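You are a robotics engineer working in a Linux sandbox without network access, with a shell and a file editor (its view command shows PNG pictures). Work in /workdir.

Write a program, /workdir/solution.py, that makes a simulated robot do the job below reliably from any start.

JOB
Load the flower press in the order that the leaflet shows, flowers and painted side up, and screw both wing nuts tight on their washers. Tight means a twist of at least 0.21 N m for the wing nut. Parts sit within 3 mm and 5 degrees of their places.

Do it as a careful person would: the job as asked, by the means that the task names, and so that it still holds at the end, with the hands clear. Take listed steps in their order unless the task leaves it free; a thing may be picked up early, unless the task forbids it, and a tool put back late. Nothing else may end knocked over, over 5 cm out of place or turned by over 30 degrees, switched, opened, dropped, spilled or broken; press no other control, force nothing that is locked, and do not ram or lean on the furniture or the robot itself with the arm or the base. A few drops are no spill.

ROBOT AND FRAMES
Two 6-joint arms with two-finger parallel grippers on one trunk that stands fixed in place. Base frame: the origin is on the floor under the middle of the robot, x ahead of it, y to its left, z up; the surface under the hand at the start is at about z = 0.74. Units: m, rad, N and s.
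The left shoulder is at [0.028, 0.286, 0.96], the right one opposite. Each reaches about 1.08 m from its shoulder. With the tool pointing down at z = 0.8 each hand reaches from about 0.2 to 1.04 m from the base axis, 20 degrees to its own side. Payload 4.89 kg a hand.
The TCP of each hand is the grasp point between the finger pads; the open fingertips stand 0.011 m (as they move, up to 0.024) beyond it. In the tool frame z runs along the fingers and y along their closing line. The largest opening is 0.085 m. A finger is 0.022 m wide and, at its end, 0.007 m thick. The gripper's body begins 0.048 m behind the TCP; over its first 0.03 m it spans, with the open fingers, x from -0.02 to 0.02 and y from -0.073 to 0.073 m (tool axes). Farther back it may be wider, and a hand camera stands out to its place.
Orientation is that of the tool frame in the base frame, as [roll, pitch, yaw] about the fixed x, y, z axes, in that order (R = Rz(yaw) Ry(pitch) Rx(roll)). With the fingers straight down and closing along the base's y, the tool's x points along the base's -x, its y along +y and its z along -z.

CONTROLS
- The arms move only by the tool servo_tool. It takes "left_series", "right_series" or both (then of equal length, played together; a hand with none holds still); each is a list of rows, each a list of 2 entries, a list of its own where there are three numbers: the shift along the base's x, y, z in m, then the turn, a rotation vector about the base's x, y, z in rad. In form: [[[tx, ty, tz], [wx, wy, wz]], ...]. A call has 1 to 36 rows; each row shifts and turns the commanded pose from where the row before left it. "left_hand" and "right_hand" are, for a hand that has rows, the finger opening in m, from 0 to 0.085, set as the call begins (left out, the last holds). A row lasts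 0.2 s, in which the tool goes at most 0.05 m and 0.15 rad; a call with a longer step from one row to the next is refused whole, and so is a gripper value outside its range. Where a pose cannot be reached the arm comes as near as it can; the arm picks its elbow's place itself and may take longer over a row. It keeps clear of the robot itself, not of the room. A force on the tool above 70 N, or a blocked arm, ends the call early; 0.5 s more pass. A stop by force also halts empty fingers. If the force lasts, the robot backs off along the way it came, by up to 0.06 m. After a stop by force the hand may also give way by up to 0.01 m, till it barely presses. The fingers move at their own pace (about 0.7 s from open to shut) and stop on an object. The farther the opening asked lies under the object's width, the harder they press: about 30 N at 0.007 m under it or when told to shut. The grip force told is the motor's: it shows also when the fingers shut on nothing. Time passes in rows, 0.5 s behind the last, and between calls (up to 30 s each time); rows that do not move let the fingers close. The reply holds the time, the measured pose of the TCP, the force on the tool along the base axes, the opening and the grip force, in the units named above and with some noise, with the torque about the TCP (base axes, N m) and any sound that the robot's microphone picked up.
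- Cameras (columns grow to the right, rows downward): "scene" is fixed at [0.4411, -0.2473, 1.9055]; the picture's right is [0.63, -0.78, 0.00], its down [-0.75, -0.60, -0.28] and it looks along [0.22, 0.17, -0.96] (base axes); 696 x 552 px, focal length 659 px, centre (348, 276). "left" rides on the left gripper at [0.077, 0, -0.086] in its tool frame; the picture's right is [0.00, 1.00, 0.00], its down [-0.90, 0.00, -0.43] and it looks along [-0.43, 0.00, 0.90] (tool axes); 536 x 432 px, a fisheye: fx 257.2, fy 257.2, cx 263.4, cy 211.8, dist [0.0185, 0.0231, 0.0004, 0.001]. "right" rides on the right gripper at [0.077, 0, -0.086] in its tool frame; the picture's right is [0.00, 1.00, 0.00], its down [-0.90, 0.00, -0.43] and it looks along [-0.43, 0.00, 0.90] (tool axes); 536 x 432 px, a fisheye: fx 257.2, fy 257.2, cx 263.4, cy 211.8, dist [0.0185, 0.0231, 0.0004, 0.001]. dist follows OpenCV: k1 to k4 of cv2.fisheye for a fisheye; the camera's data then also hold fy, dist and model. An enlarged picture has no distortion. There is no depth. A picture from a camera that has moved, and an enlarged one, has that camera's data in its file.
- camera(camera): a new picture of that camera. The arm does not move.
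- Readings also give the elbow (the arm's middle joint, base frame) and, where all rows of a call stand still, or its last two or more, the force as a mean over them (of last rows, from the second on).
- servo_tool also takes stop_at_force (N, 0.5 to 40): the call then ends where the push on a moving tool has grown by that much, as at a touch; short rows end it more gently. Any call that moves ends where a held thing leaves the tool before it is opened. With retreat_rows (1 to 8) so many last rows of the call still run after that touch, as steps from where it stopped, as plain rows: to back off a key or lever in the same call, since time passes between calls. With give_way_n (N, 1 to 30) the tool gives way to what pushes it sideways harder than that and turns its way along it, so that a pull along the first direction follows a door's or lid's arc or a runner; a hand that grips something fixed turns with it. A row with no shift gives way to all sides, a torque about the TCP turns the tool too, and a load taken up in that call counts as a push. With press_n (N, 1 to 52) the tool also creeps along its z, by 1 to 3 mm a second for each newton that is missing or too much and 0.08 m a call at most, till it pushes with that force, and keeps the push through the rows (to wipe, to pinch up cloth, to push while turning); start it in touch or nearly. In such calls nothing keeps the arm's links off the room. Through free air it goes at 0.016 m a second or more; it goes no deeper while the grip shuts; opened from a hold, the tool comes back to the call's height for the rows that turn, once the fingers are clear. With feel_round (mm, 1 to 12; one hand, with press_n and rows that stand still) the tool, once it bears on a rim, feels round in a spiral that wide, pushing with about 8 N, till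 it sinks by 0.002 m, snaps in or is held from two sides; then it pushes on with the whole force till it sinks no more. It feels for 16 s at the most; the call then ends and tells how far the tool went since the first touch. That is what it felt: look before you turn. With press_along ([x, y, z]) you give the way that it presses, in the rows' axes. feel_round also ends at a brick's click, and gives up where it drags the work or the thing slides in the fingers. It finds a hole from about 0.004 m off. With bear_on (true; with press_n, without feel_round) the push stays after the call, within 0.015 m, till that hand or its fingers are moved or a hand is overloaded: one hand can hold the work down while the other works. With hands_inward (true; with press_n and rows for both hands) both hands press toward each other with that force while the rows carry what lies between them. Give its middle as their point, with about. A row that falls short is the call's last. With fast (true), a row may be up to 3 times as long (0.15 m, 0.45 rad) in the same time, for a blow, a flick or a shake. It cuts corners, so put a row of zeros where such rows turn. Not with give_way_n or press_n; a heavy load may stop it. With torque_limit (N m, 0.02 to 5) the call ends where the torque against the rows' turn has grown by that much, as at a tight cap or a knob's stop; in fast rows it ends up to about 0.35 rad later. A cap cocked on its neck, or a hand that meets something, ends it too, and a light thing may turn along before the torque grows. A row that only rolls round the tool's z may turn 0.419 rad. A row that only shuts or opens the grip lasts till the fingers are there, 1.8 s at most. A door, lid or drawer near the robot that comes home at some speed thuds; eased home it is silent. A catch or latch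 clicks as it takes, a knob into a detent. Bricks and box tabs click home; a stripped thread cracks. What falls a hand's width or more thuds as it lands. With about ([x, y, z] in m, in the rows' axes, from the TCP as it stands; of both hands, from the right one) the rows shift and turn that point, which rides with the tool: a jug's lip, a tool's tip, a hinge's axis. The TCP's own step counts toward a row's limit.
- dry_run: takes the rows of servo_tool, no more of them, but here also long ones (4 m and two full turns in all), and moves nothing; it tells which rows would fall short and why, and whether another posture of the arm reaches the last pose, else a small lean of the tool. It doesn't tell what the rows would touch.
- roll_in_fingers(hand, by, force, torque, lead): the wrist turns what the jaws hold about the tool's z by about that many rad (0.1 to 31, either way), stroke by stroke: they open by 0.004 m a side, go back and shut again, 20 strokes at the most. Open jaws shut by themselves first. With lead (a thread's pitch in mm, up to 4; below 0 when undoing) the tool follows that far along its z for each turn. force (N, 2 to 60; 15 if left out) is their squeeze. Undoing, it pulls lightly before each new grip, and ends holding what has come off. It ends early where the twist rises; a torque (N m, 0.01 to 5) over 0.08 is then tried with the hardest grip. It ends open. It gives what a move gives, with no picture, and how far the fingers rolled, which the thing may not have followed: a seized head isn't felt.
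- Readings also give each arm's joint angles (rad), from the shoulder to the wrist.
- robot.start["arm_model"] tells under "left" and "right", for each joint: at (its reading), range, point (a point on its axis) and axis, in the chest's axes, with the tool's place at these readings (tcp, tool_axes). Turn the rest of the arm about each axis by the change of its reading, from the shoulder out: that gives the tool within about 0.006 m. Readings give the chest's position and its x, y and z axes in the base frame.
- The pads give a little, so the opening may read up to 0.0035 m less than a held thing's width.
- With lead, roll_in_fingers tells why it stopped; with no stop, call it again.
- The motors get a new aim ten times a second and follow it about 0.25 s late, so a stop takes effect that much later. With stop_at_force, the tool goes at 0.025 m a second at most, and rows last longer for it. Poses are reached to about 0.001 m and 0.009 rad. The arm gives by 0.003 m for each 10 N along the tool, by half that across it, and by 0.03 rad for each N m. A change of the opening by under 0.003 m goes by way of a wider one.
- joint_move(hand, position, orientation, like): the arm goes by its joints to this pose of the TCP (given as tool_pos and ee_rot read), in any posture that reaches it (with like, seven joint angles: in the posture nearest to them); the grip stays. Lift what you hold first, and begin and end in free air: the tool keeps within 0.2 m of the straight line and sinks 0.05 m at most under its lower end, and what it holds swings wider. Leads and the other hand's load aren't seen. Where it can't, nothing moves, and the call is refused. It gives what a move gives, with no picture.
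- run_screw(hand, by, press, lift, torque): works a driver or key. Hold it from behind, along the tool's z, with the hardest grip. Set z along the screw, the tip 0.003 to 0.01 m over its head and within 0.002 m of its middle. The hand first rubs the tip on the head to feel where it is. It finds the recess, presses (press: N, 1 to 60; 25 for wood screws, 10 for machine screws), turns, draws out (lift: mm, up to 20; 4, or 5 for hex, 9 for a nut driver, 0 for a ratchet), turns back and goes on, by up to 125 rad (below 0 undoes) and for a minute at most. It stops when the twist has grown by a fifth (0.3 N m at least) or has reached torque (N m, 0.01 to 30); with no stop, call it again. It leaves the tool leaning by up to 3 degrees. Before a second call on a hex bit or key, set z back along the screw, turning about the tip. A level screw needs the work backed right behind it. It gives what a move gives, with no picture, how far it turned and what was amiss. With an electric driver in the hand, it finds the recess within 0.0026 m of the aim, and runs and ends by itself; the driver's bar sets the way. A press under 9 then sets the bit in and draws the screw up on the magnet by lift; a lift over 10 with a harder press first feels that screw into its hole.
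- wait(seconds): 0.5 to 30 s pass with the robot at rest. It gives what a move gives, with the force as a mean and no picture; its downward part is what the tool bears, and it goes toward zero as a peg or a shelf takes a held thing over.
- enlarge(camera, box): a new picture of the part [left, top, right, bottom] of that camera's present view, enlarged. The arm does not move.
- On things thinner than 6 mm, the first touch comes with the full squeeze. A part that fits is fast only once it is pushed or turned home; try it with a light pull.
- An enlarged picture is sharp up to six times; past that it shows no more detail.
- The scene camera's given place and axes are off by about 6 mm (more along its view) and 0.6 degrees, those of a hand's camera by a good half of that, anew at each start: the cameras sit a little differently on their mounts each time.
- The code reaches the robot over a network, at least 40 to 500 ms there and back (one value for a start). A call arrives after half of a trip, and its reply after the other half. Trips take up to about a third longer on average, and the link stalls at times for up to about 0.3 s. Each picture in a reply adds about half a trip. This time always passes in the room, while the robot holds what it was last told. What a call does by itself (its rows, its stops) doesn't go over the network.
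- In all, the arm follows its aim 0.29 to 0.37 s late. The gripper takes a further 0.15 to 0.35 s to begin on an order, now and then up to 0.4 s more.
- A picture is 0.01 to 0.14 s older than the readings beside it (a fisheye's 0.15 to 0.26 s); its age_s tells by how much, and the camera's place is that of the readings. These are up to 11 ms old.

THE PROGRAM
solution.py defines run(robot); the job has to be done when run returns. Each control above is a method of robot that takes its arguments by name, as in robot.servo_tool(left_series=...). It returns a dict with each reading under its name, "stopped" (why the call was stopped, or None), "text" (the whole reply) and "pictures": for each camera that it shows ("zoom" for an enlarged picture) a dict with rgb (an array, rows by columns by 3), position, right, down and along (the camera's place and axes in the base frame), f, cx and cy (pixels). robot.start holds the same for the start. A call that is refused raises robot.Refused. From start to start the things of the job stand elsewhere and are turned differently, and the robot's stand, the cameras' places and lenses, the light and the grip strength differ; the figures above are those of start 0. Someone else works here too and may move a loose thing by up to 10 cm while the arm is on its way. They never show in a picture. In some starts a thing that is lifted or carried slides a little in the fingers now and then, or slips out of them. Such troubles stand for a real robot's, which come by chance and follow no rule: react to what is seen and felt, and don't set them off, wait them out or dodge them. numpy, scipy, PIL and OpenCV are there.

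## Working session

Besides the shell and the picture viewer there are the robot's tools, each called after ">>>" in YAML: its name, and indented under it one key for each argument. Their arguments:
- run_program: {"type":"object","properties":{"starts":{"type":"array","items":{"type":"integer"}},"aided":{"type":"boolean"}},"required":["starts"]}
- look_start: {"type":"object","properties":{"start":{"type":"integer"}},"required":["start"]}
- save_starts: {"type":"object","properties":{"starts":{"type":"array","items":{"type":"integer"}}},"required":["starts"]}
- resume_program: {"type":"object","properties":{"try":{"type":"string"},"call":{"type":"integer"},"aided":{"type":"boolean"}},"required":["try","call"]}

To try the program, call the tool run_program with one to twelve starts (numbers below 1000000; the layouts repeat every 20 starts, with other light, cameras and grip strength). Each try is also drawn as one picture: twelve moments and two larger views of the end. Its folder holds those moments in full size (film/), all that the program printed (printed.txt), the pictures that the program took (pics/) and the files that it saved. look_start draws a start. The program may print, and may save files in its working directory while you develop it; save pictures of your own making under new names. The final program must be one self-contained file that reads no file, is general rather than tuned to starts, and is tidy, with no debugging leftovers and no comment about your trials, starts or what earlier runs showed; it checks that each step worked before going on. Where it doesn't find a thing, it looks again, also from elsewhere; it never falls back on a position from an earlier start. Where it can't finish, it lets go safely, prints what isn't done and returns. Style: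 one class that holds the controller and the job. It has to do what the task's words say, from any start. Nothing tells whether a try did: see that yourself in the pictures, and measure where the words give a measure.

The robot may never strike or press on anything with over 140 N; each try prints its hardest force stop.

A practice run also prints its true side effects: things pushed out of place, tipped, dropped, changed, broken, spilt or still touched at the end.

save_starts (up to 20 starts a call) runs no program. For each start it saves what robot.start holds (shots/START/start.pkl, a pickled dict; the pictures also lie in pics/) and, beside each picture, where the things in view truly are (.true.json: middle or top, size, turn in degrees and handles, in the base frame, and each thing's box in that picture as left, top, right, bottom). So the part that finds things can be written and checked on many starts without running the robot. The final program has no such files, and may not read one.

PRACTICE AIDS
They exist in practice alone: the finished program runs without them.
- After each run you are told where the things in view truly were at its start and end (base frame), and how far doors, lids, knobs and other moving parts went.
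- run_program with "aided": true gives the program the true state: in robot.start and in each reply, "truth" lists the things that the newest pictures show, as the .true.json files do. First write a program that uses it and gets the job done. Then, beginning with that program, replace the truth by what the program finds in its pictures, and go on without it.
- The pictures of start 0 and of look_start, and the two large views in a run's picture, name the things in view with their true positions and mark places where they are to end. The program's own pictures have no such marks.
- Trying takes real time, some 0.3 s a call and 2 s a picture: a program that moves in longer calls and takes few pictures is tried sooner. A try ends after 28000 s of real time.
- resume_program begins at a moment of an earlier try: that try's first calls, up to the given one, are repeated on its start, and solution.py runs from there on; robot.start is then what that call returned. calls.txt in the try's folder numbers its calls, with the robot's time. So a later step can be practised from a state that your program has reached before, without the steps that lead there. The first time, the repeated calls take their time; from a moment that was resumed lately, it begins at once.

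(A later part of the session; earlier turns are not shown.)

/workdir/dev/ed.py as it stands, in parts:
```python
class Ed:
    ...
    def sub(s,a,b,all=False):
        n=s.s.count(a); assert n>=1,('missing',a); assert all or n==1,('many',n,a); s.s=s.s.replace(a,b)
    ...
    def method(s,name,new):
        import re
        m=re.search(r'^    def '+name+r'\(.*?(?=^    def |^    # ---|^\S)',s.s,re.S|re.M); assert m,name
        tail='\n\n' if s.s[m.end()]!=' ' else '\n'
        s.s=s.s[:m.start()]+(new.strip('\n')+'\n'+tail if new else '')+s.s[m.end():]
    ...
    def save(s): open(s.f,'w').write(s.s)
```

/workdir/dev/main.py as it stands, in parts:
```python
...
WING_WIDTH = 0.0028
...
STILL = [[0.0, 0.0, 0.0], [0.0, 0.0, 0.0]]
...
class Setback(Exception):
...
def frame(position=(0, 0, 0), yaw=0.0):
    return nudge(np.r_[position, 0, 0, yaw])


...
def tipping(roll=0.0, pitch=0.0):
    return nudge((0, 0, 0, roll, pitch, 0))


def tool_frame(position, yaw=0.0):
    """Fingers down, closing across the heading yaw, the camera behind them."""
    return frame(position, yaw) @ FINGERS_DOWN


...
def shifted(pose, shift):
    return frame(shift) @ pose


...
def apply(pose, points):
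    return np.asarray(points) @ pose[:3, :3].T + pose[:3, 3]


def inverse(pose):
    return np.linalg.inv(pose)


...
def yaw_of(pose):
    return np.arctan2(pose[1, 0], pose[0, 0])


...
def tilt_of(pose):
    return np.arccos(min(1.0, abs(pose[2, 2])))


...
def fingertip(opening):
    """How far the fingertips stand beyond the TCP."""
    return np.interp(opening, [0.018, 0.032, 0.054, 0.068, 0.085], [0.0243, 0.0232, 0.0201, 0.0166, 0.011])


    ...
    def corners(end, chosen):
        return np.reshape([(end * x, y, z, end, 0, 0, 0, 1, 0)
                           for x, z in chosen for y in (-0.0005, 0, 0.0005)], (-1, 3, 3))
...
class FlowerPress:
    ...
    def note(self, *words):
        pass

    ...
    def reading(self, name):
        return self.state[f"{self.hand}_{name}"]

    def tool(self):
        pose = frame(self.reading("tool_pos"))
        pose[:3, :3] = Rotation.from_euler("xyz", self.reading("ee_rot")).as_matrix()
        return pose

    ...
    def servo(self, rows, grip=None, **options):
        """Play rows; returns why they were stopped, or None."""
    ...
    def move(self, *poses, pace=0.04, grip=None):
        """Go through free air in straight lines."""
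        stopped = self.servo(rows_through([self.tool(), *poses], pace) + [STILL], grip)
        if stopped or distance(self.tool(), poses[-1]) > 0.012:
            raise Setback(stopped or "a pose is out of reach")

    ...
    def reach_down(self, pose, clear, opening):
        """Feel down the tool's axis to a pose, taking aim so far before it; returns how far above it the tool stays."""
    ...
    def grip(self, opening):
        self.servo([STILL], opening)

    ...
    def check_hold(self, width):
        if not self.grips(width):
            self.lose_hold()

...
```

```bash
cd /workdir; sed -n 820,1230p dev/main.py
```

```text
        if support < 0.68 or face_colour(view, kind, sheet) < 0.3:
            return None
        return sheet if tilt_of(sheet) > 0.06 else frame(sheet[:3, 3], yaw_of(sheet))

    def measure_small(self, kind, rough):
        """A washer or a wing nut from straight above, the hand clear of leaflet and wall; None if it does not show."""
        for _ in range(3):
            x, y = rough[:2, 3]
            heading = 1.5 if y < self.right_edge + 0.09 else 1.5 * SIDE[self.hand] * (x > 0.6)
            pose, eye = eye_over((x, y), TRAVEL_Z, heading), frame((x, y, TRAVEL_Z + 0.086))
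            view = self.look_from(eye @ self.wall_lean(pose) @ inverse(eye) @ pose)
            found = self.spot(view, kind, rough[:3, 3], 0.03)
            if not found:
                return None
            before, rough = rough, found[0]
            if distance(before, rough) < 0.012:
                break
        return self.fit_small(view, kind, rough)

    def fit_small(self, view, kind, rough):
        """A washer or a standing nut at about a rough pose, from an enlarged picture; or None."""
        view = self.look_closely(view, rough[:3, 3])
        outline, turn = washer_outline, FIXED
        if kind == "wing nut":
            outline, turn = nut_outline, 0.1
            for wings, _ in islice(find_rectangles(view, kind, NUT_SIZE, rough[:3, 3], 0.002, ALL_YAWS, 0.0004, 0.0), 1):
                rough = frame(rough[:3, 3], yaw_of(wings))
        ray = rough[:3, 3] - view["camera"][:3, 3]
        shifts = sorted(product((0, -0.0015, 0.0015), repeat=2), key=np.linalg.norm)
        starts = [shifted(rough, (x, y, 0) + ray * rise / ray[2]) for x, y in shifts for rise in (0, 0.01, -0.01)]
        pose, support = best_fit(view, outline, starts, [0.003, 0.003, 0.01, FIXED, FIXED, turn], (14, 8, 4, 2), 4)
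        self.note("small", kind, np.round(pose[:3, 3], 4), round(yaw_of(pose), 3), "support", round(support, 2))
        return pose if support > 0.6 else None

    # ------------------------------------------------------------ holding

    def take(self, thing, width, opening, depth, least, along=0.0, lean=np.eye(4)):
        """Grip a thing across its width; returns False if the fingers cannot get down beside it.

        The fingertips go depth below its top face, or at least least where they meet something.
        """
        upright = frame(apply(thing, (along, 0, 0))) @ lean @ frame(yaw=yaw_of(thing))
        low, high = np.sort(apply(inverse(upright) @ thing, [(along, -width / 2, 0), (along, width / 2, 0)])[:, 2])
        grasp = upright @ tool_frame((0, 0, low + fingertip(opening) - depth))
        short = self.reach_down(grasp, high - low + max(depth, 0.008) + 0.004, opening)
        self.note("take short", round(short, 4), "along", along, "lean", round(tilt_of(lean), 2))
        if depth - short < least:
            return False
        if self.state["stopped"]:
            self.servo([STILL] * 4, max(width - 0.008, 0), press_n=1.5)
        self.grip(max(width - 0.008, 0))
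        self.source = self.tool()
        self.held = inverse(self.source) @ thing
        self.held[1, 3] = 0
        self.note("grip", self.reading("width"), self.reading("grasp_force"), self.reading("wrist_force"), np.round(self.held[:3, 3] * 1000, 2))
        self.check_hold(width)
        return True

    def grips(self, width):
        return max(0.85 * width - 0.002, 0.0012) < self.reading("width") < width + 0.002 and self.reading("grasp_force") > 5

    def check_hold(self, width):
        if not self.grips(width):
            self.lose_hold()

    def lose_hold(self):
        self.held = None
        self.spoilt.append(self.source)
        self.trail = np.linspace(self.source[:2, 3], self.tool()[:2, 3], 20)
        raise Setback("the part has slipped out of the fingers")

    def release(self, opening):
        self.held = None
        self.grip(opening)

    def let_go(self):
        """Put what the fingers still hold back, or else down where it is; open them and lift the hand."""
        if self.held is not None:
            with suppress(Setback):
                self.travel(shifted(self.source, (0, 0, 0.02)))
                self.settle(shifted(self.source, (0, 0, 0.016)), 0.0008)
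        if self.held is not None:
            self.lower(self.source[2, 3], 0.003, 3)
        self.release(min(self.reading("width") + 0.01, 0.085))
        self.move(at_height(self.tool(), max(TRAVEL_Z, self.tool()[2, 3])), pace=0.02)

    def measure_held(self, kind):
        """See how the thing sits in the fingers; returns the view."""
        view = self.look()
        before = view["tool"] @ self.held
        if kind in LAYERS:
            self.check_hold(SHEET_SIZE[1])
            starts = slid(before, (0, -0.006, 0.006, -0.012, 0.012), (0, 0.005), (0, -0.1, 0.1))
            roll = 0.005
            if tilt_of(self.held) > 0.05:
                starts, roll = starts[:1] + tipped(view, view["tool"] @ frame(self.held[:3, 3]) @ FINGERS_DOWN), 0.05
            pose, support = best_fit(view, sheet_outline(kind), starts,
                                     [0.003, 0.0005, 0.003, roll, 0.05, 0.005], (5, 3, 2), 4)
        else:
            width, outline = (2 * WASHER_RADIUS, washer_outline) if kind == "washer" else (WING_WIDTH, held_nut_outline)
            self.check_hold(width)
            starts = slid(before, (0,), (0, -0.0015, 0.0015, 0.003, 0.0045, 0.006), (0,))
            pose, support = best_fit(self.look_closely(view, before[:3, 3]), outline, starts,
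                                     [FIXED, 0.0003, 0.001, 0.005, FIXED, FIXED], (8, 5, 3), 2)
            pose = pose @ frame((0, -(inverse(before) @ pose)[1, 3], 0))
        self.note("held", np.round((inverse(view["tool"]) @ pose)[:3, 3] * 1000, 2), np.round(step_between(FINGERS_DOWN, inverse(view["tool"]) @ pose)[3:] * 1000), "support", round(support, 2))
        if support > (0.6 if kind in LAYERS else 0.4):
            self.held = inverse(view["tool"]) @ pose
        return view

    # ------------------------------------------------------------ the layers

    def lay_sheet(self, kind):
        self.pick_sheet(kind)
        self.thread_sheet(kind)
        self.lower(BASE_Z + self.stack + fingertip(SHEET_SIZE[1]) + 0.001, 0.005, 6)
        self.note("down", self.reading("tool_pos"), self.reading("wrist_force"))
        self.release(0.066)

    def pick_sheet(self, kind):
        """Grip a sheet by its middle or, if that is hemmed in, nearer to an end, which may have to be pushed clear."""
        sheet = self.find(kind, sorted(SIDE, key=lambda hand: hand != self.hand))
        for way in (-1, -1, 1, 1, 1):
            if any(self.take_sheet(kind, sheet, along) for along in (0, -0.04, 0.04, -0.07, 0.07)):
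                self.right_edge = min(self.right_edge, sheet[1, 3])
                return
            self.push_along(sheet, way)
            sheet = self.measure_sheet(kind, sheet)
            if sheet is None:
                break
        raise Setback(f"the fingers cannot get round the {kind}")

    def take_sheet(self, kind, sheet, along):
        """Grip a sheet at a place along it where no grip has failed yet.

        The hand leans with the sheet, as far as the wall allows and a fingertip still gets beside the low edge.
        """
        if any(np.linalg.norm(apply(sheet, (along, 0, 0))[:2] - tool[:2, 3]) < 0.012 for tool in self.spoilt):
            return False
        pitch, roll = np.arcsin(sheet[2, :2])
        low_edge = THICKNESS[kind] + abs(pitch) * SHEET_SIZE[0] / 2 + pitch * along
        most = min(0.6, (low_edge - 0.0012) / 0.0075)
        roll = np.clip(roll, -most, np.clip((sheet[1, 3] - self.right_edge + 0.02) / 0.3, 0, most))
        lean = frame(yaw=yaw_of(sheet)) @ tipping(roll, -pitch) @ frame(yaw=-yaw_of(sheet))
        return self.take(sheet, SHEET_SIZE[1], 0.06, THICKNESS[kind] + 0.0075, -0.0007, along, lean)

    def push_along(self, sheet, way):
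        """Push a sheet a little way along its length, by the high corner of the other end."""
        corner = apply(sheet, (-way * (SHEET_SIZE[0] / 2 + 0.0135), np.sign(sheet[2, 1]) * 0.017, 0))
        start = tool_frame(corner + (0, 0, fingertip(0) - 0.0025), yaw_of(sheet))
        short = self.reach_down(start, 0.01, 0.0)
        self.advance(shifted(self.tool(), way * 0.028 * sheet[:3, 0]), 0.004, 4)
        self.note("pushed", way, round(short, 4), np.round((inverse(start) @ self.tool())[:3, 3], 4), self.reading("wrist_force"))
        self.move(shifted(self.tool(), -way * 0.002 * sheet[:3, 0] + (0, 0, 0.01)))

    def thread_sheet(self, kind):
        """Bring the held sheet's holes over both bolts and a little way down them."""
        def place(gap, x=0.0, y=0.0):
            return facing(self.base, 0.0) @ frame((x, y, BOLT_LENGTH + gap + THICKNESS[kind]))

        for _ in range(4):
            self.carry(place(0.012, 0.005, 0.012))
            view = self.measure_held(kind)
            base = self.fit_base(covered(view, view["tool"] @ self.held), self.base, 1, reaches=(6, 3, 2))
            if base is None:
                raise Setback("the press base has moved")
            self.base = base
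            self.settle(place(0.007) @ inverse(self.held), 0.0008, BOLT_X)
            short = self.lower((place(-0.008) @ inverse(self.held))[2, 3], 0.003, 4)
            sheet = self.measure_held(kind)["tool"] @ self.held
            self.note("in: short", round(short, 4))
            if max(apply(sheet, [(-BOLT_X, 0, 0), (BOLT_X, 0, 0)])[:, 2]) < place(-0.003)[2, 3]:
                return
        raise Setback(f"the {kind} does not go onto the bolts")

    def sheet_lies(self, kind, laid):
        """Whether a sheet of this kind now tops the stack; if so it is counted.

        A spacer hardly stands out from the bare base, so one that was laid there needs less proof.
        """
        try:
            view = self.inspect(-0.06)
        except Setback:
            if laid:
                raise
            return False
        place = self.top(THICKNESS[kind])
        sheet, support = fit_outline(view, sheet_outline(kind), place, [0.002, 0.002, 0.003, 0.02, 0.02, 0.02], (5, 3, 2), parts=5)
        colour = face_colour(view, kind, place)
        self.note("placed", np.round(step_between(np.eye(4), inverse(place) @ sheet) * 1000, 1), "support", round(support, 2), "colour", round(colour, 2))
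        lies = colour > 0.25 and (laid or support > 0.45 and np.linalg.norm((sheet - place)[:2, 3]) < 0.003)
        self.stack += THICKNESS[kind] * lies
        return lies

    # ------------------------------------------------------------ washers and nuts

    def nearer_hands(self, end):
        return sorted(SIDE, key=lambda hand: self.stretch(self.bolt(end), hand))

    def fetch_small(self, kind, end):
        """Find a washer or a nut, by the hand nearer to its bolt if it can; returns it and the bolt's tip."""
        thing = self.find(kind, self.nearer_hands(end))
        tip = self.measure_bolt(end)
        thing = self.measure_small(kind, thing)
        if thing is None:
            raise Setback(f"the {kind} is no longer where it was seen")
        return thing, tip

    def thread_small(self, kind, end, tip):
        """Bring the held washer or nut over a bolt's tip, feel for the hole and go down the bolt."""
        def place(gap):
            return frame(tip + (0, 0, gap + THICKNESS[kind]), yaw)

        yaw = np.clip(heading_of(self.tool()), -1.5, 1.5)
        for _ in range(4):
            self.carry(place(0.009))
            if not self.board_stays(self.measure_held(kind)):
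                tip = self.measure_bolt(end)
                self.carry(place(0.009))
                self.measure_held(kind)
            self.settle(place(0.004) @ inverse(self.held), 0.0006)
            down = place(-0.0075) @ inverse(self.held)
            short = self.lower(down[2, 3], 0.003, 2.5)
            self.note("in: short", round(short, 4))
            if short > 0.0025:
                self.servo([STILL], press_n=3, feel_round=3)
                short = self.tool()[2, 3] - down[2, 3]
                self.note("felt: short", round(short, 4), self.reading("wrist_force"), self.state["text"][:300].replace("\n", " | "))
            if short < 0.0025 and np.linalg.norm((self.tool() - down)[:2, 3]) < 0.0035:
                return
            self.carry(place(0.009))
            tip = self.measure_bolt(end)
        raise Setback(f"the {kind} does not go onto the bolt")

    def board_stays(self, view):
        """Whether the top board shows where it was last measured."""
        board, support = fit_outline(view, lambda eye: rectangle_sides(SHEET_SIZE), self.top(),
                                     [0.002, 0.002, 0.0005, FIXED, FIXED, 0.02], (5, 3, 2), parts=2)
        self.note("board", np.round((board - self.top())[:3, 3] * 1000, 1), "support", round(support, 2))
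        return support > 0.55 and distance(board, self.top()) < 0.003

    def lay_washer(self, end):
        washer, tip = self.fetch_small("washer", end)
        if not self.take(frame(washer[:3, 3]), 2 * WASHER_RADIUS, 0.026, 0.008, 0.0):
            raise Setback("the fingers cannot get round the washer")
        self.thread_small("washer", end, tip)
        self.lower(BASE_Z + self.stack + fingertip(0.018) + 0.001, 0.003, 6)
        self.release(0.03)

    def washer_lies(self, end, laid):
        return self.on_end("washer", end) is not None

    def take_nut(self, nut):
        """Grip a nut by its wings; far out to the side the hand leans to keep the arm off the wall. Returns the lean."""
        nut = facing(nut, 0.9 * nut[1, 3])
        lean = self.wall_lean(nut)
        slant = tilt_of(lean)
        rise, opening = 0.0015 + 0.005 * slant, 0.008 + 0.007 * slant
        if not any(self.take(nut, WING_WIDTH, opening, -rise, -0.0045, along, lean) for along in (0, -0.009, 0.009)):
            raise Setback("the fingers cannot get round the wing nut")
        self.held[:3, :3] = (tipping(-step_between(FINGERS_DOWN, self.held)[3]) @ self.held)[:3, :3]
        return slant

    def stand_on_board(self, x):
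        """Set the held nut down on the top board, where it can be gripped from straight above; returns its pose."""
        yaw = yaw_of(self.tool() @ self.held) - 0.8 * SIDE[self.hand]
        place = frame(apply(self.top(THICKNESS["wing nut"]), (x, 0, 0)), yaw)
        self.carry(shifted(place, (0, 0, 0.012)))
        self.check_hold(WING_WIDTH)
        self.lower((place @ inverse(self.held))[2, 3] - 0.006, 0.003, 2)
        self.release(0.02)
        nut = self.measure_small("wing nut", place)
        if nut is None:
            raise Setback("the wing nut does not stand on the top board")
        return nut

    def start_nut(self, end):
        nut, tip = self.fetch_small("wing nut", end)
        if self.take_nut(nut) > 0.05:
            self.take_nut(self.stand_on_board(end * 0.032))
        self.thread_small("wing nut", end, tip)
        self.release(0.02)

    def on_end(self, kind, end):
        """The washer or the nut that sits on one of the bolts, or None."""
        view = self.inspect(end * BOLT_X)
        z = self.top(THICKNESS[kind])[2, 3] if kind == "washer" else BASE_Z + BOLT_LENGTH - 0.002
        thing = self.fit_small(view, kind, at_height(self.bolt(end), z))
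        if thing is None or np.linalg.norm((thing - self.bolt(end))[:2, 3]) > 0.003 or abs(thing[2, 3] - z) > 0.012:
            return None
        return thing

    def nut_stands(self, end, laid):
        return self.on_end("wing nut", end) is not None

    # ------------------------------------------------------------ screwing

    # The fingers shut on the bolt's end, so that they make a slot for the wings, and their tips bear on the hub.

    def above_seat(self):
        """How far the fingertips stand above the hub of a nut that sits on its washer."""
        return self.tool()[2, 3] - fingertip(0) - self.top(THICKNESS["washer"] + THICKNESS["wing nut"])[2, 3]

    def stroke(self, hard):
        """Shut the fingers and turn the nut on; returns after what angle its twist stopped the turn, or None."""
        heading = heading_of(self.tool())
        turn = STROKE_END - heading
        if hard:
            self.servo([STILL] * 4, SLOT, press_n=6)
            first = max(turn, -0.5)
            stopped = self.servo([STILL] * 3 + rolling_rows(first, 0.08) + rolling_rows(turn - first, 0.15), 0.0,
                                 press_n=HOLD_DOWN, torque_limit=TWIST)
        else:
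            stopped = self.servo([STILL] * 4 + rolling_rows(turn, 0.415), SLOT, press_n=6, torque_limit=0.14)
        self.note("stroke", hard, round(self.above_seat(), 4), self.reading("tool_pos"), round(heading, 2), round(heading_of(self.tool()), 2), self.reading("width"), self.reading("wrist_force"), self.reading("wrist_torque"))
        if not -0.002 < self.above_seat() < 0.009 or self.reading("width") > 0.0095:
            raise Setback("the fingers are not on the wing nut's hub")
        return heading - heading_of(self.tool()) if "torque" in (stopped or "") else None

    def leave_wings(self, back=0.0):
        """Take back the push, open the fingers and roll them back round the wings."""
        ease = ARM_GIVE * max(self.reading("wrist_force")[2], 0)
        if self.servo(rising_row(ease + 0.0005) + [STILL] * 3 + rolling_rows(back, 0.415), ROUND_WINGS):
            raise Setback(self.state["stopped"])

    def screw_down(self, end):
        """Run a nut down in half turns, and turn it on, the base held down, till its twist stops the hand at once."""
        if self.stretch(self.bolt(end), self.hand) > REACH - 0.03:
            self.use(self.nearer_hands(end)[0])
        nut = self.on_end("wing nut", end)
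        if nut is None:
            self.start_nut(end)
            raise Setback("the wing nut had come off its bolt")
        slot = tool_frame(nut[:3, 3] + (0, 0, fingertip(0) + 0.0015), yaw_of(facing(nut, 0.1)))
        self.travel(slot, ROUND_WINGS)
        hard = self.above_seat() < 0.003
        for _ in range(30):
            self.settle(slot, 0.0007)
            turned = self.stroke(hard)
            height, hub = self.above_seat(), self.tool()[:3, 3]
            wings = heading_of(self.tool()) + max(self.reading("width") - WING_WIDTH, 0) / 0.022
            tight = hard and turned is not None and turned < 0.45
            wings += np.pi * (wings + np.pi < STROKE_START and not tight)
            self.leave_wings(wings - heading_of(self.tool()))
            if tight:
                break
            hard = hard or turned is not None or height < 0.002
            slot = tool_frame(np.r_[slot[:2, 3], hub[2] + 0.0015], wings)
        else:
            raise Setback("the wing nut does not get tight")
        if height > 0.0015:
            raise Setback("the wing nut binds above its washer")

    # ------------------------------------------------------------ the job

    def attempt(self, act, check, subject):
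        """Do a step till its check shows that it worked; returns what stood in its way, or None."""
        trouble, acted, self.spoilt = None, False, []
        for _ in range(10):
            try:
                if trouble is not None:
                    self.let_go()
                    if check(subject, acted):
                        return None
                acted = False
                act(subject)
                acted = True
                if check(subject, acted):
                    return None
                trouble, acted = "the part is not in its place", False
            except (Setback, self.robot.Refused) as setback:
                trouble = setback
            self.note("SETBACK", trouble)
        return trouble

    def steps(self):
        """Each step's name, what does it, what checks it and what it concerns."""
        for hand in ("right", "left"):
            yield f"finding the press with the {hand} hand", self.calibrate, lambda hand, done: done, hand
        for number, kind in enumerate(LAYERS, 1):
            yield f"layer {number} ({kind})", self.lay_sheet, self.sheet_lies, kind
        for number, end in enumerate((1, -1), 1):
            yield f"washer {number}", self.lay_washer, self.washer_lies, end
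        for number, end in enumerate((1, -1), 1):
            yield f"setting on wing nut {number}", self.start_nut, self.nut_stands, end
        for name, end in (("tightening wing nut 2", -1), ("tightening wing nut 1", 1), ("checking wing nut 2", -1)):
            yield name, self.screw_down, lambda end, done: done, end

    def do_job(self):
        steps = list(self.steps())
        for index, (name, *step) in enumerate(steps):
            self.note("STEP", name)
            trouble = self.attempt(*step)
            if trouble is not None:
                print(f"Stopped: {trouble}. Not done: " + ", ".join(name for name, *_ in steps[index:]))
                break
        else:
            print("The press is loaded and both wing nuts are tight.")
        for withdraw in (self.let_go, self.park):
            try:
                withdraw()
            except (Setback, self.robot.Refused) as setback:
                print(f"The hand could not withdraw as planned: {setback}")


def run(robot):
    FlowerPress(robot).do_job()
```

```bash
cd /workdir; cat dev/hooks.py; cat dev/build.sh; cat dev/x10.py; cat dev/x12.py; cat dev/lg.sh; cat dev/ed.py
```

```text
# ======================= development hooks =======================
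import pickle as _pk, traceback as _tb, sys as _sys, os as _os
class _Count:
    def __init__(s, robot): s._r = robot; s.n = 0; s.start = robot.start; s.Refused = robot.Refused; s.truth = robot.start.get('truth'); s.t = robot.start['t']; s.log=None
    def __getattr__(s, name):
        f = getattr(s._r, name)
        def g(**k):
            r = f(**k); s.n += 1
            if r.get('truth'): s.truth = r['truth']
            s.t = r.get('t', s.t)
            for l in r['text'].split('\n'):
                if s.log and ('sound' in l or 'heard' in l or 'short' in l or 'thud' in l or 'crack' in l or 'click' in l): s.log('TEXT', l)
            return r
        return g
class Dev(FlowerPress):
    def __init__(s, robot):
        s.logf = open('log.txt', 'w'); s.nv = 0
        super().__init__(_Count(robot)); s.robot.log = s.note
    def note(s, *w):
        print(f'[{s.robot.n} {s.robot.t:.0f}s v{s.nv}]', *w, file=s.logf, flush=True)
        if w[0] == 'STEP': s.checkpoint(str(s.robot.n))
    def as_view(s, picture):
        v = super().as_view(picture); s.nv += 1
        d = {k: x for k, x in v.items() if k not in ('image', 'smooth')}
        d.update(png=cv2.imencode('.png', picture['rgb'])[1], balance=s.balance[s.hand], hand=s.hand, truth=s.robot.truth, call=s.robot.n,
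                 by=[f.name for f in _tb.extract_stack()[-6:-1]], base=s.base, stack=s.stack, held=s.held, mount=s.mount[s.hand])
        _pk.dump(d, open(f'v{s.nv:03d}.pkl', 'wb'))
        return v
    def checkpoint(s, name):
        _pk.dump({k: v for k, v in s.__dict__.items() if k not in ('robot', 'logf', 'state', 'nv', 'steps') and not callable(v)}, open(f'ck_{name}.pkl', 'wb'))
START = int(_os.getcwd().split('start')[-1])
RESUME = {}
def script(d): d.do_job()
class _Resumed:
    def __init__(s, robot):
        s._r = robot; s.Refused = robot.Refused
        s.start = {**_pk.load(open(f'/workdir/shots/{START % 20}/start.pkl', 'rb')), **{k: v for k, v in robot.start.items() if k != 'pictures'}}
    def __getattr__(s, name): return getattr(s._r, name)
def truth(d, word, near=None):
    ts = [t for t in d.robot.truth or [] if word in t['name']]
    if near is not None: ts = sorted(ts, key=lambda t: np.linalg.norm(np.subtract(t['centre'][:2], near[:2])))[:1]
    return [(t['centre'], t['yaw'], t['tilt']) for t in ts]
def from_step(d, name):
    steps = list(d.steps()); i = [k for k, s in enumerate(steps) if s[0].startswith(name)][0]
    d.steps = lambda: steps[i:]
    d.do_job()
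def run(robot):
    np.set_printoptions(suppress=True, linewidth=200, legacy='1.25')
    d = Dev(_Resumed(robot) if START in RESUME else robot)
    if START in RESUME: d.__dict__.update(_pk.load(open('/workdir/runs/%s/ck_%s.pkl' % RESUME[START], 'rb')))
    try:
        script(d)
    except Exception:
        d.note(_tb.format_exc()); print('EXC', _tb.format_exc()[-300:])
    d.checkpoint('end')
#!/bin/bash
set -e; cd /workdir/dev; cat main.py hooks.py "$@" > ../solution.py; python3 -m py_compile ../solution.py; date
# practice: let sheets go on purpose at a random point of the carry, to try the recovery code
import random as _rd
_rng = _rd.Random(START)
SHARE = 0.6
def drop_on_way(d, carry, place):
    servo = d.servo
    def split(rows, grip=None, **o):
        d.servo = servo
        k = _rng.randint(2, len(rows) - 2)
        servo(rows[:k])
        d.note('DROP', k, len(rows), d.reading('tool_pos'))
        held, d.held = d.held, None
        servo(rows[k:k + 4], min(0.085, d.reading('width') + 0.012))
        d.lose_hold()
    d.servo = split
    carry(place)
def script(d):
    d.calibrate('right'); d.calibrate('left')
    carry = d.carry
    for n, kind in enumerate(LAYERS, 1):
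        d.note('STEP', 'layer', n, kind)
        todo = [1] if _rng.random() < SHARE else []
        dropped = bool(todo); t0 = d.robot.t; calls = [0]
        d.carry = lambda place: drop_on_way(d, carry, place) if todo and todo.pop() else carry(place)
        def act(kind):
            calls[0] += 1
            if calls[0] > 5 or d.robot.t - t0 > 420: raise Setback('harness: enough')
            d.lay_sheet(kind)
        def check(kind, laid):
            return d.sheet_lies(kind, laid) if calls[0] <= 5 and (laid or d.robot.t - t0 < 420) else False
        trouble = d.attempt(act, check, kind)
        d.note('RESULT', n, kind, 'dropped' if dropped else 'plain', 'OK' if trouble is None else 'FAIL', calls[0], round(d.robot.t - t0))
        if trouble is not None: break
import glob as _g
def _ck(run, call):
    return run, max(int(n) for n in (f.split('ck_')[1][:-4] for f in _g.glob(f'/workdir/runs/{run}/ck_*.pkl')) if n.isdigit() and int(n) <= call)
RESUME = {74: _ck('022_start74', 107)}
def script(d):
    d.hand = 'left'
    kind, sheet = 'pink blotter', frame((0.6387, -0.0168, 0.7635), -0.1)
    def st(tag): d.note('X', tag, 'tip', round((apply(d.tool(), (0, 0, fingertip(d.reading('width'))))[2] - 0.74) * 1000, 1), 'w', d.reading('width'), d.reading('grasp_force'), d.reading('wrist_force'))
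    def again(sheet):
        sheet = d.measure_sheet(kind, at_height(frame(sheet[:3, 3], yaw_of(sheet)), 0.745))
        return at_height(frame(sheet[:3, 3], yaw_of(sheet)), 0.742)
    for pitch, w in ((0, 0.0532), (0, 0.0522), (0, 0.051), (-0.25, 0.0522), (-0.25, 0.049), (-0.5, 0.0522), (-0.5, 0.049), (0.5, 0.049), (0.8, 0.0522), (0.8, 0.049)):
        sheet = again(sheet)
        corner = np.sign(pitch) * 0.011
        grasp = sheet @ frame((0, 0, -0.006)) @ tipping(0, pitch) @ tool_frame((-corner, 0, fingertip(0.058)))
        d.travel(at_height(grasp, 0.86), 0.058)
        d.advance(shifted(grasp, (0, 0, 0.014)), 0.005, 4); d.settle(shifted(grasp, (0, 0, 0.014)), 0.0008, 0.04)
        d.advance(grasp, 0.003, 3); st(f'p{pitch} w{w} touch')
        d.grip(w); d.servo([STILL] * 2); st('shut')
        z = d.tool()[2, 3]
        d.servo(rising_row(0.004) * 4 + [STILL] * 2); d.look(); st(f'{truth(d, kind, sheet[:3, 3])} lifted')
        d.lower(z + 0.001, 0.003, 3); d.grip(0.066); d.move(at_height(d.tool(), 0.86))
    for name, at, press in (('side', (0.099, 0, 0), 2), ('top', (0.0, 0, 0), 2)):
        sheet = again(sheet)
        start = tool_frame(apply(sheet, at) + (0, 0, fingertip(0) - 0.005), yaw_of(sheet))
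        d.reach_down(start, 0.012, 0.0); st(name + ' touch')
        d.servo(rows_through([np.eye(4), frame(-0.025 * sheet[:3, 0])], 0.004), press_n=press); st('slid')
        new = again(sheet); d.note('X', 'moved', (inverse(sheet) @ new)[:2, 3], 'lifted')
#!/bin/bash
# lg.sh run layer [lines]: the log of one step, short
awk -v n="STEP layer $2" 'index($0,n){p=1} p&&/RESULT/{print; exit} p' /workdir/runs/$1/log.txt | grep -v "settled\|stopped in row.*as much as was asked\|\] base \[" | sed 's/the commanded pose is now the.*\[/[/; s/stopped: stopped in row//; s/ [0-9]*s v/ v/' | awk '/take short/{t=t" "$5"@"$7"/"$9; next} t!=""{print "   takes"t; t=""} {print}' | cut -c1-150 | awk '/DROP/{p=1} p' | head -${3:-30}
class Ed:
    def __init__(s,f='/workdir/dev/main.py'): s.f=f; s.s=open(f).read()
    def sub(s,a,b,all=False):
        n=s.s.count(a); assert n>=1,('missing',a); assert all or n==1,('many',n,a); s.s=s.s.replace(a,b)
    def between(s,a,b,new):
        i=s.s.index(a); j=s.s.index(b,i+1); s.s=s.s[:i]+new+s.s[j:]
    def method(s,name,new):
        import re
        m=re.search(r'^    def '+name+r'\(.*?(?=^    def |^    # ---|^\S)',s.s,re.S|re.M); assert m,name
        tail='\n\n' if s.s[m.end()]!=' ' else '\n'
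        s.s=s.s[:m.start()]+(new.strip('\n')+'\n'+tail if new else '')+s.s[m.end():]
    def func(s,name,new):
        import re
        m=re.search(r'^def '+name+r'\(.*?(?=^def |^# ---|^class )',s.s,re.S|re.M); assert m,name
        s.s=s.s[:m.start()]+(new.strip('\n')+'\n\n\n' if new else '')+s.s[m.end():]
    def save(s): open(s.f,'w').write(s.s)
```

```bash
cd /workdir/dev; cp main.py main_v8.py; cat > e12.py <<'EOF'
from ed import Ed
e=Ed()
e.method('take','''
    def take(self, thing, width, opening, depth, least, along=0.0, lean=np.eye(4)):
        """Grip a thing across its width; returns False if the fingers cannot get down beside it.

        The fingertips go depth below its top face, or at least least where they meet something. Square on, they
        would ride over a thin edge that lies on a surface, so there the hand tips and bites with their corners.
        """
        upright = frame(apply(thing, (along, 0, 0))) @ lean @ frame(yaw=yaw_of(thing))
        low, high = np.sort(apply(inverse(upright) @ thing, [(along, -width / 2, 0), (along, width / 2, 0)])[:, 2])
        tips, squeeze = tool_frame((0, 0, fingertip(opening))), 0.008
        depth -= self.reach_down(upright @ frame((0, 0, low - depth)) @ tips, high - low + max(depth, 0.008) + 0.004, opening)
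        self.note("take depth", round(depth, 4), "along", along, "lean", round(tilt_of(lean), 2))
        if depth < least:
            return False
        if depth < 0.0045 and width > WING_WIDTH:
            tips, squeeze = tipping(pitch=-0.35) @ shifted(tips, (FINGER_WIDTH / 2 - 0.0015, 0, 0)), 0.005
            self.move(shifted(self.tool(), (0, 0, 0.012)), pace=0.02)
            short = self.reach_down(upright @ frame((0, 0, low - depth - 0.003)) @ tips, high - low + 0.013, opening)
            self.note("tipped: short", round(short, 4))
        self.grip(max(width - squeeze, 0))
        self.source = self.tool()
        self.held = inverse(self.source) @ thing
        self.held[1, 3] = 0
        self.note("grip", self.reading("width"), self.reading("grasp_force"), self.reading("wrist_force"), np.round(self.held[:3, 3] * 1000, 2))
        self.check_hold(width)
        return True
''')
e.sub('ARM_GIVE = 0.0003\n','ARM_GIVE = 0.0003\nFINGER_WIDTH = 0.022\n')
e.sub('self.servo([STILL], press_n=3, feel_round=3)','self.servo([STILL], press_n=3, feel_round=3, press_along=[0, 0, -1])')
e.save()
EOF
python3 e12.py; sed -i 's/take short/take depth/' lg.sh; grep -n "press_along" *.py | head
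cat x9.py; cat x8.py
```

```text
e12.py:31:e.sub('self.servo([STILL], press_n=3, feel_round=3)','self.servo([STILL], press_n=3, feel_round=3, press_along=[0, 0, -1])')
main.py:1050:                self.servo([STILL], press_n=3, feel_round=3, press_along=[0, 0, -1])
# practice: let small parts go at a random point of the carry and photograph how they land
import random as _rd
_rng = _rd.Random(START)
def drop_on_way(d, place, share=None):
    servo = d.servo
    def split(rows, grip=None, **o):
        d.servo = servo
        k = _rng.randint(1, len(rows) - 3)
        d.note('DROP', k, len(rows))
        servo(rows[:k])
        held, d.held = d.held, None
        servo(rows[k:k + 4], min(0.085, d.reading('width') + 0.014))
        d.lose_hold()
    d.servo = split
    try: d.carry(place)
    except Setback: pass
def script(d):
    d.calibrate('right'); d.calibrate('left')
    done = []
    d.on_bolt = lambda pose: any(np.linalg.norm(pose[:2, 3] - p[:2]) < 0.025 for p in done)
    for kind in ('wing nut', 'washer'):
        for hand in ('left', 'right'):
            try:
                d.trail = None
                thing = d.find(kind, [hand, 'left' if hand == 'right' else 'right'])
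                if kind == 'washer': d.take(frame(thing[:3, 3]), 2 * WASHER_RADIUS, 0.026, 0.008, 0.0)
                else: d.take_nut(thing)
                before = [np.array(t['centre']) for t in d.robot.truth if t['name'] == kind]
                drop_on_way(d, shifted(d.bolt(_rng.choice((-1, 1))), (0, 0, 0.017)))
                d.let_go()
                d.look_from(eye_over(d.trail.mean(0), 1.0))
                now = [t for t in d.robot.truth if t['name'] == kind]
                now = [t for t in now if all(np.linalg.norm(t['centre'] - b) > 0.002 for b in before)]
                now = sorted(now, key=lambda t: np.linalg.norm(d.trail - t['centre'][:2], axis=1).min())
                if not now: d.note('RESULT lost', kind); continue
                t = now[0]; p = np.array(t['centre']); done.append(p)
                for heading in (0.0, 1.5 * SIDE[d.hand]):
                    if abs(p[1]) > FAR_SIDE: heading = -1.5 * np.sign(p[1])
                    d.look_closely(d.look_from(eye_over(p, TRAVEL_Z, heading)), p)
                d.note('RESULT', kind, t['centre'], t['yaw'], t['tilt'])
            except Setback as s:
                d.note('SETBACK', s); d.let_go()
RESUME = {30: ('016_start30', 313)}
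def script(d):
    from_step(d, 'tightening wing nut 2')
```

```bash
cd /workdir/dev; ./build.sh
```

```text
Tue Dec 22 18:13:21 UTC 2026
```

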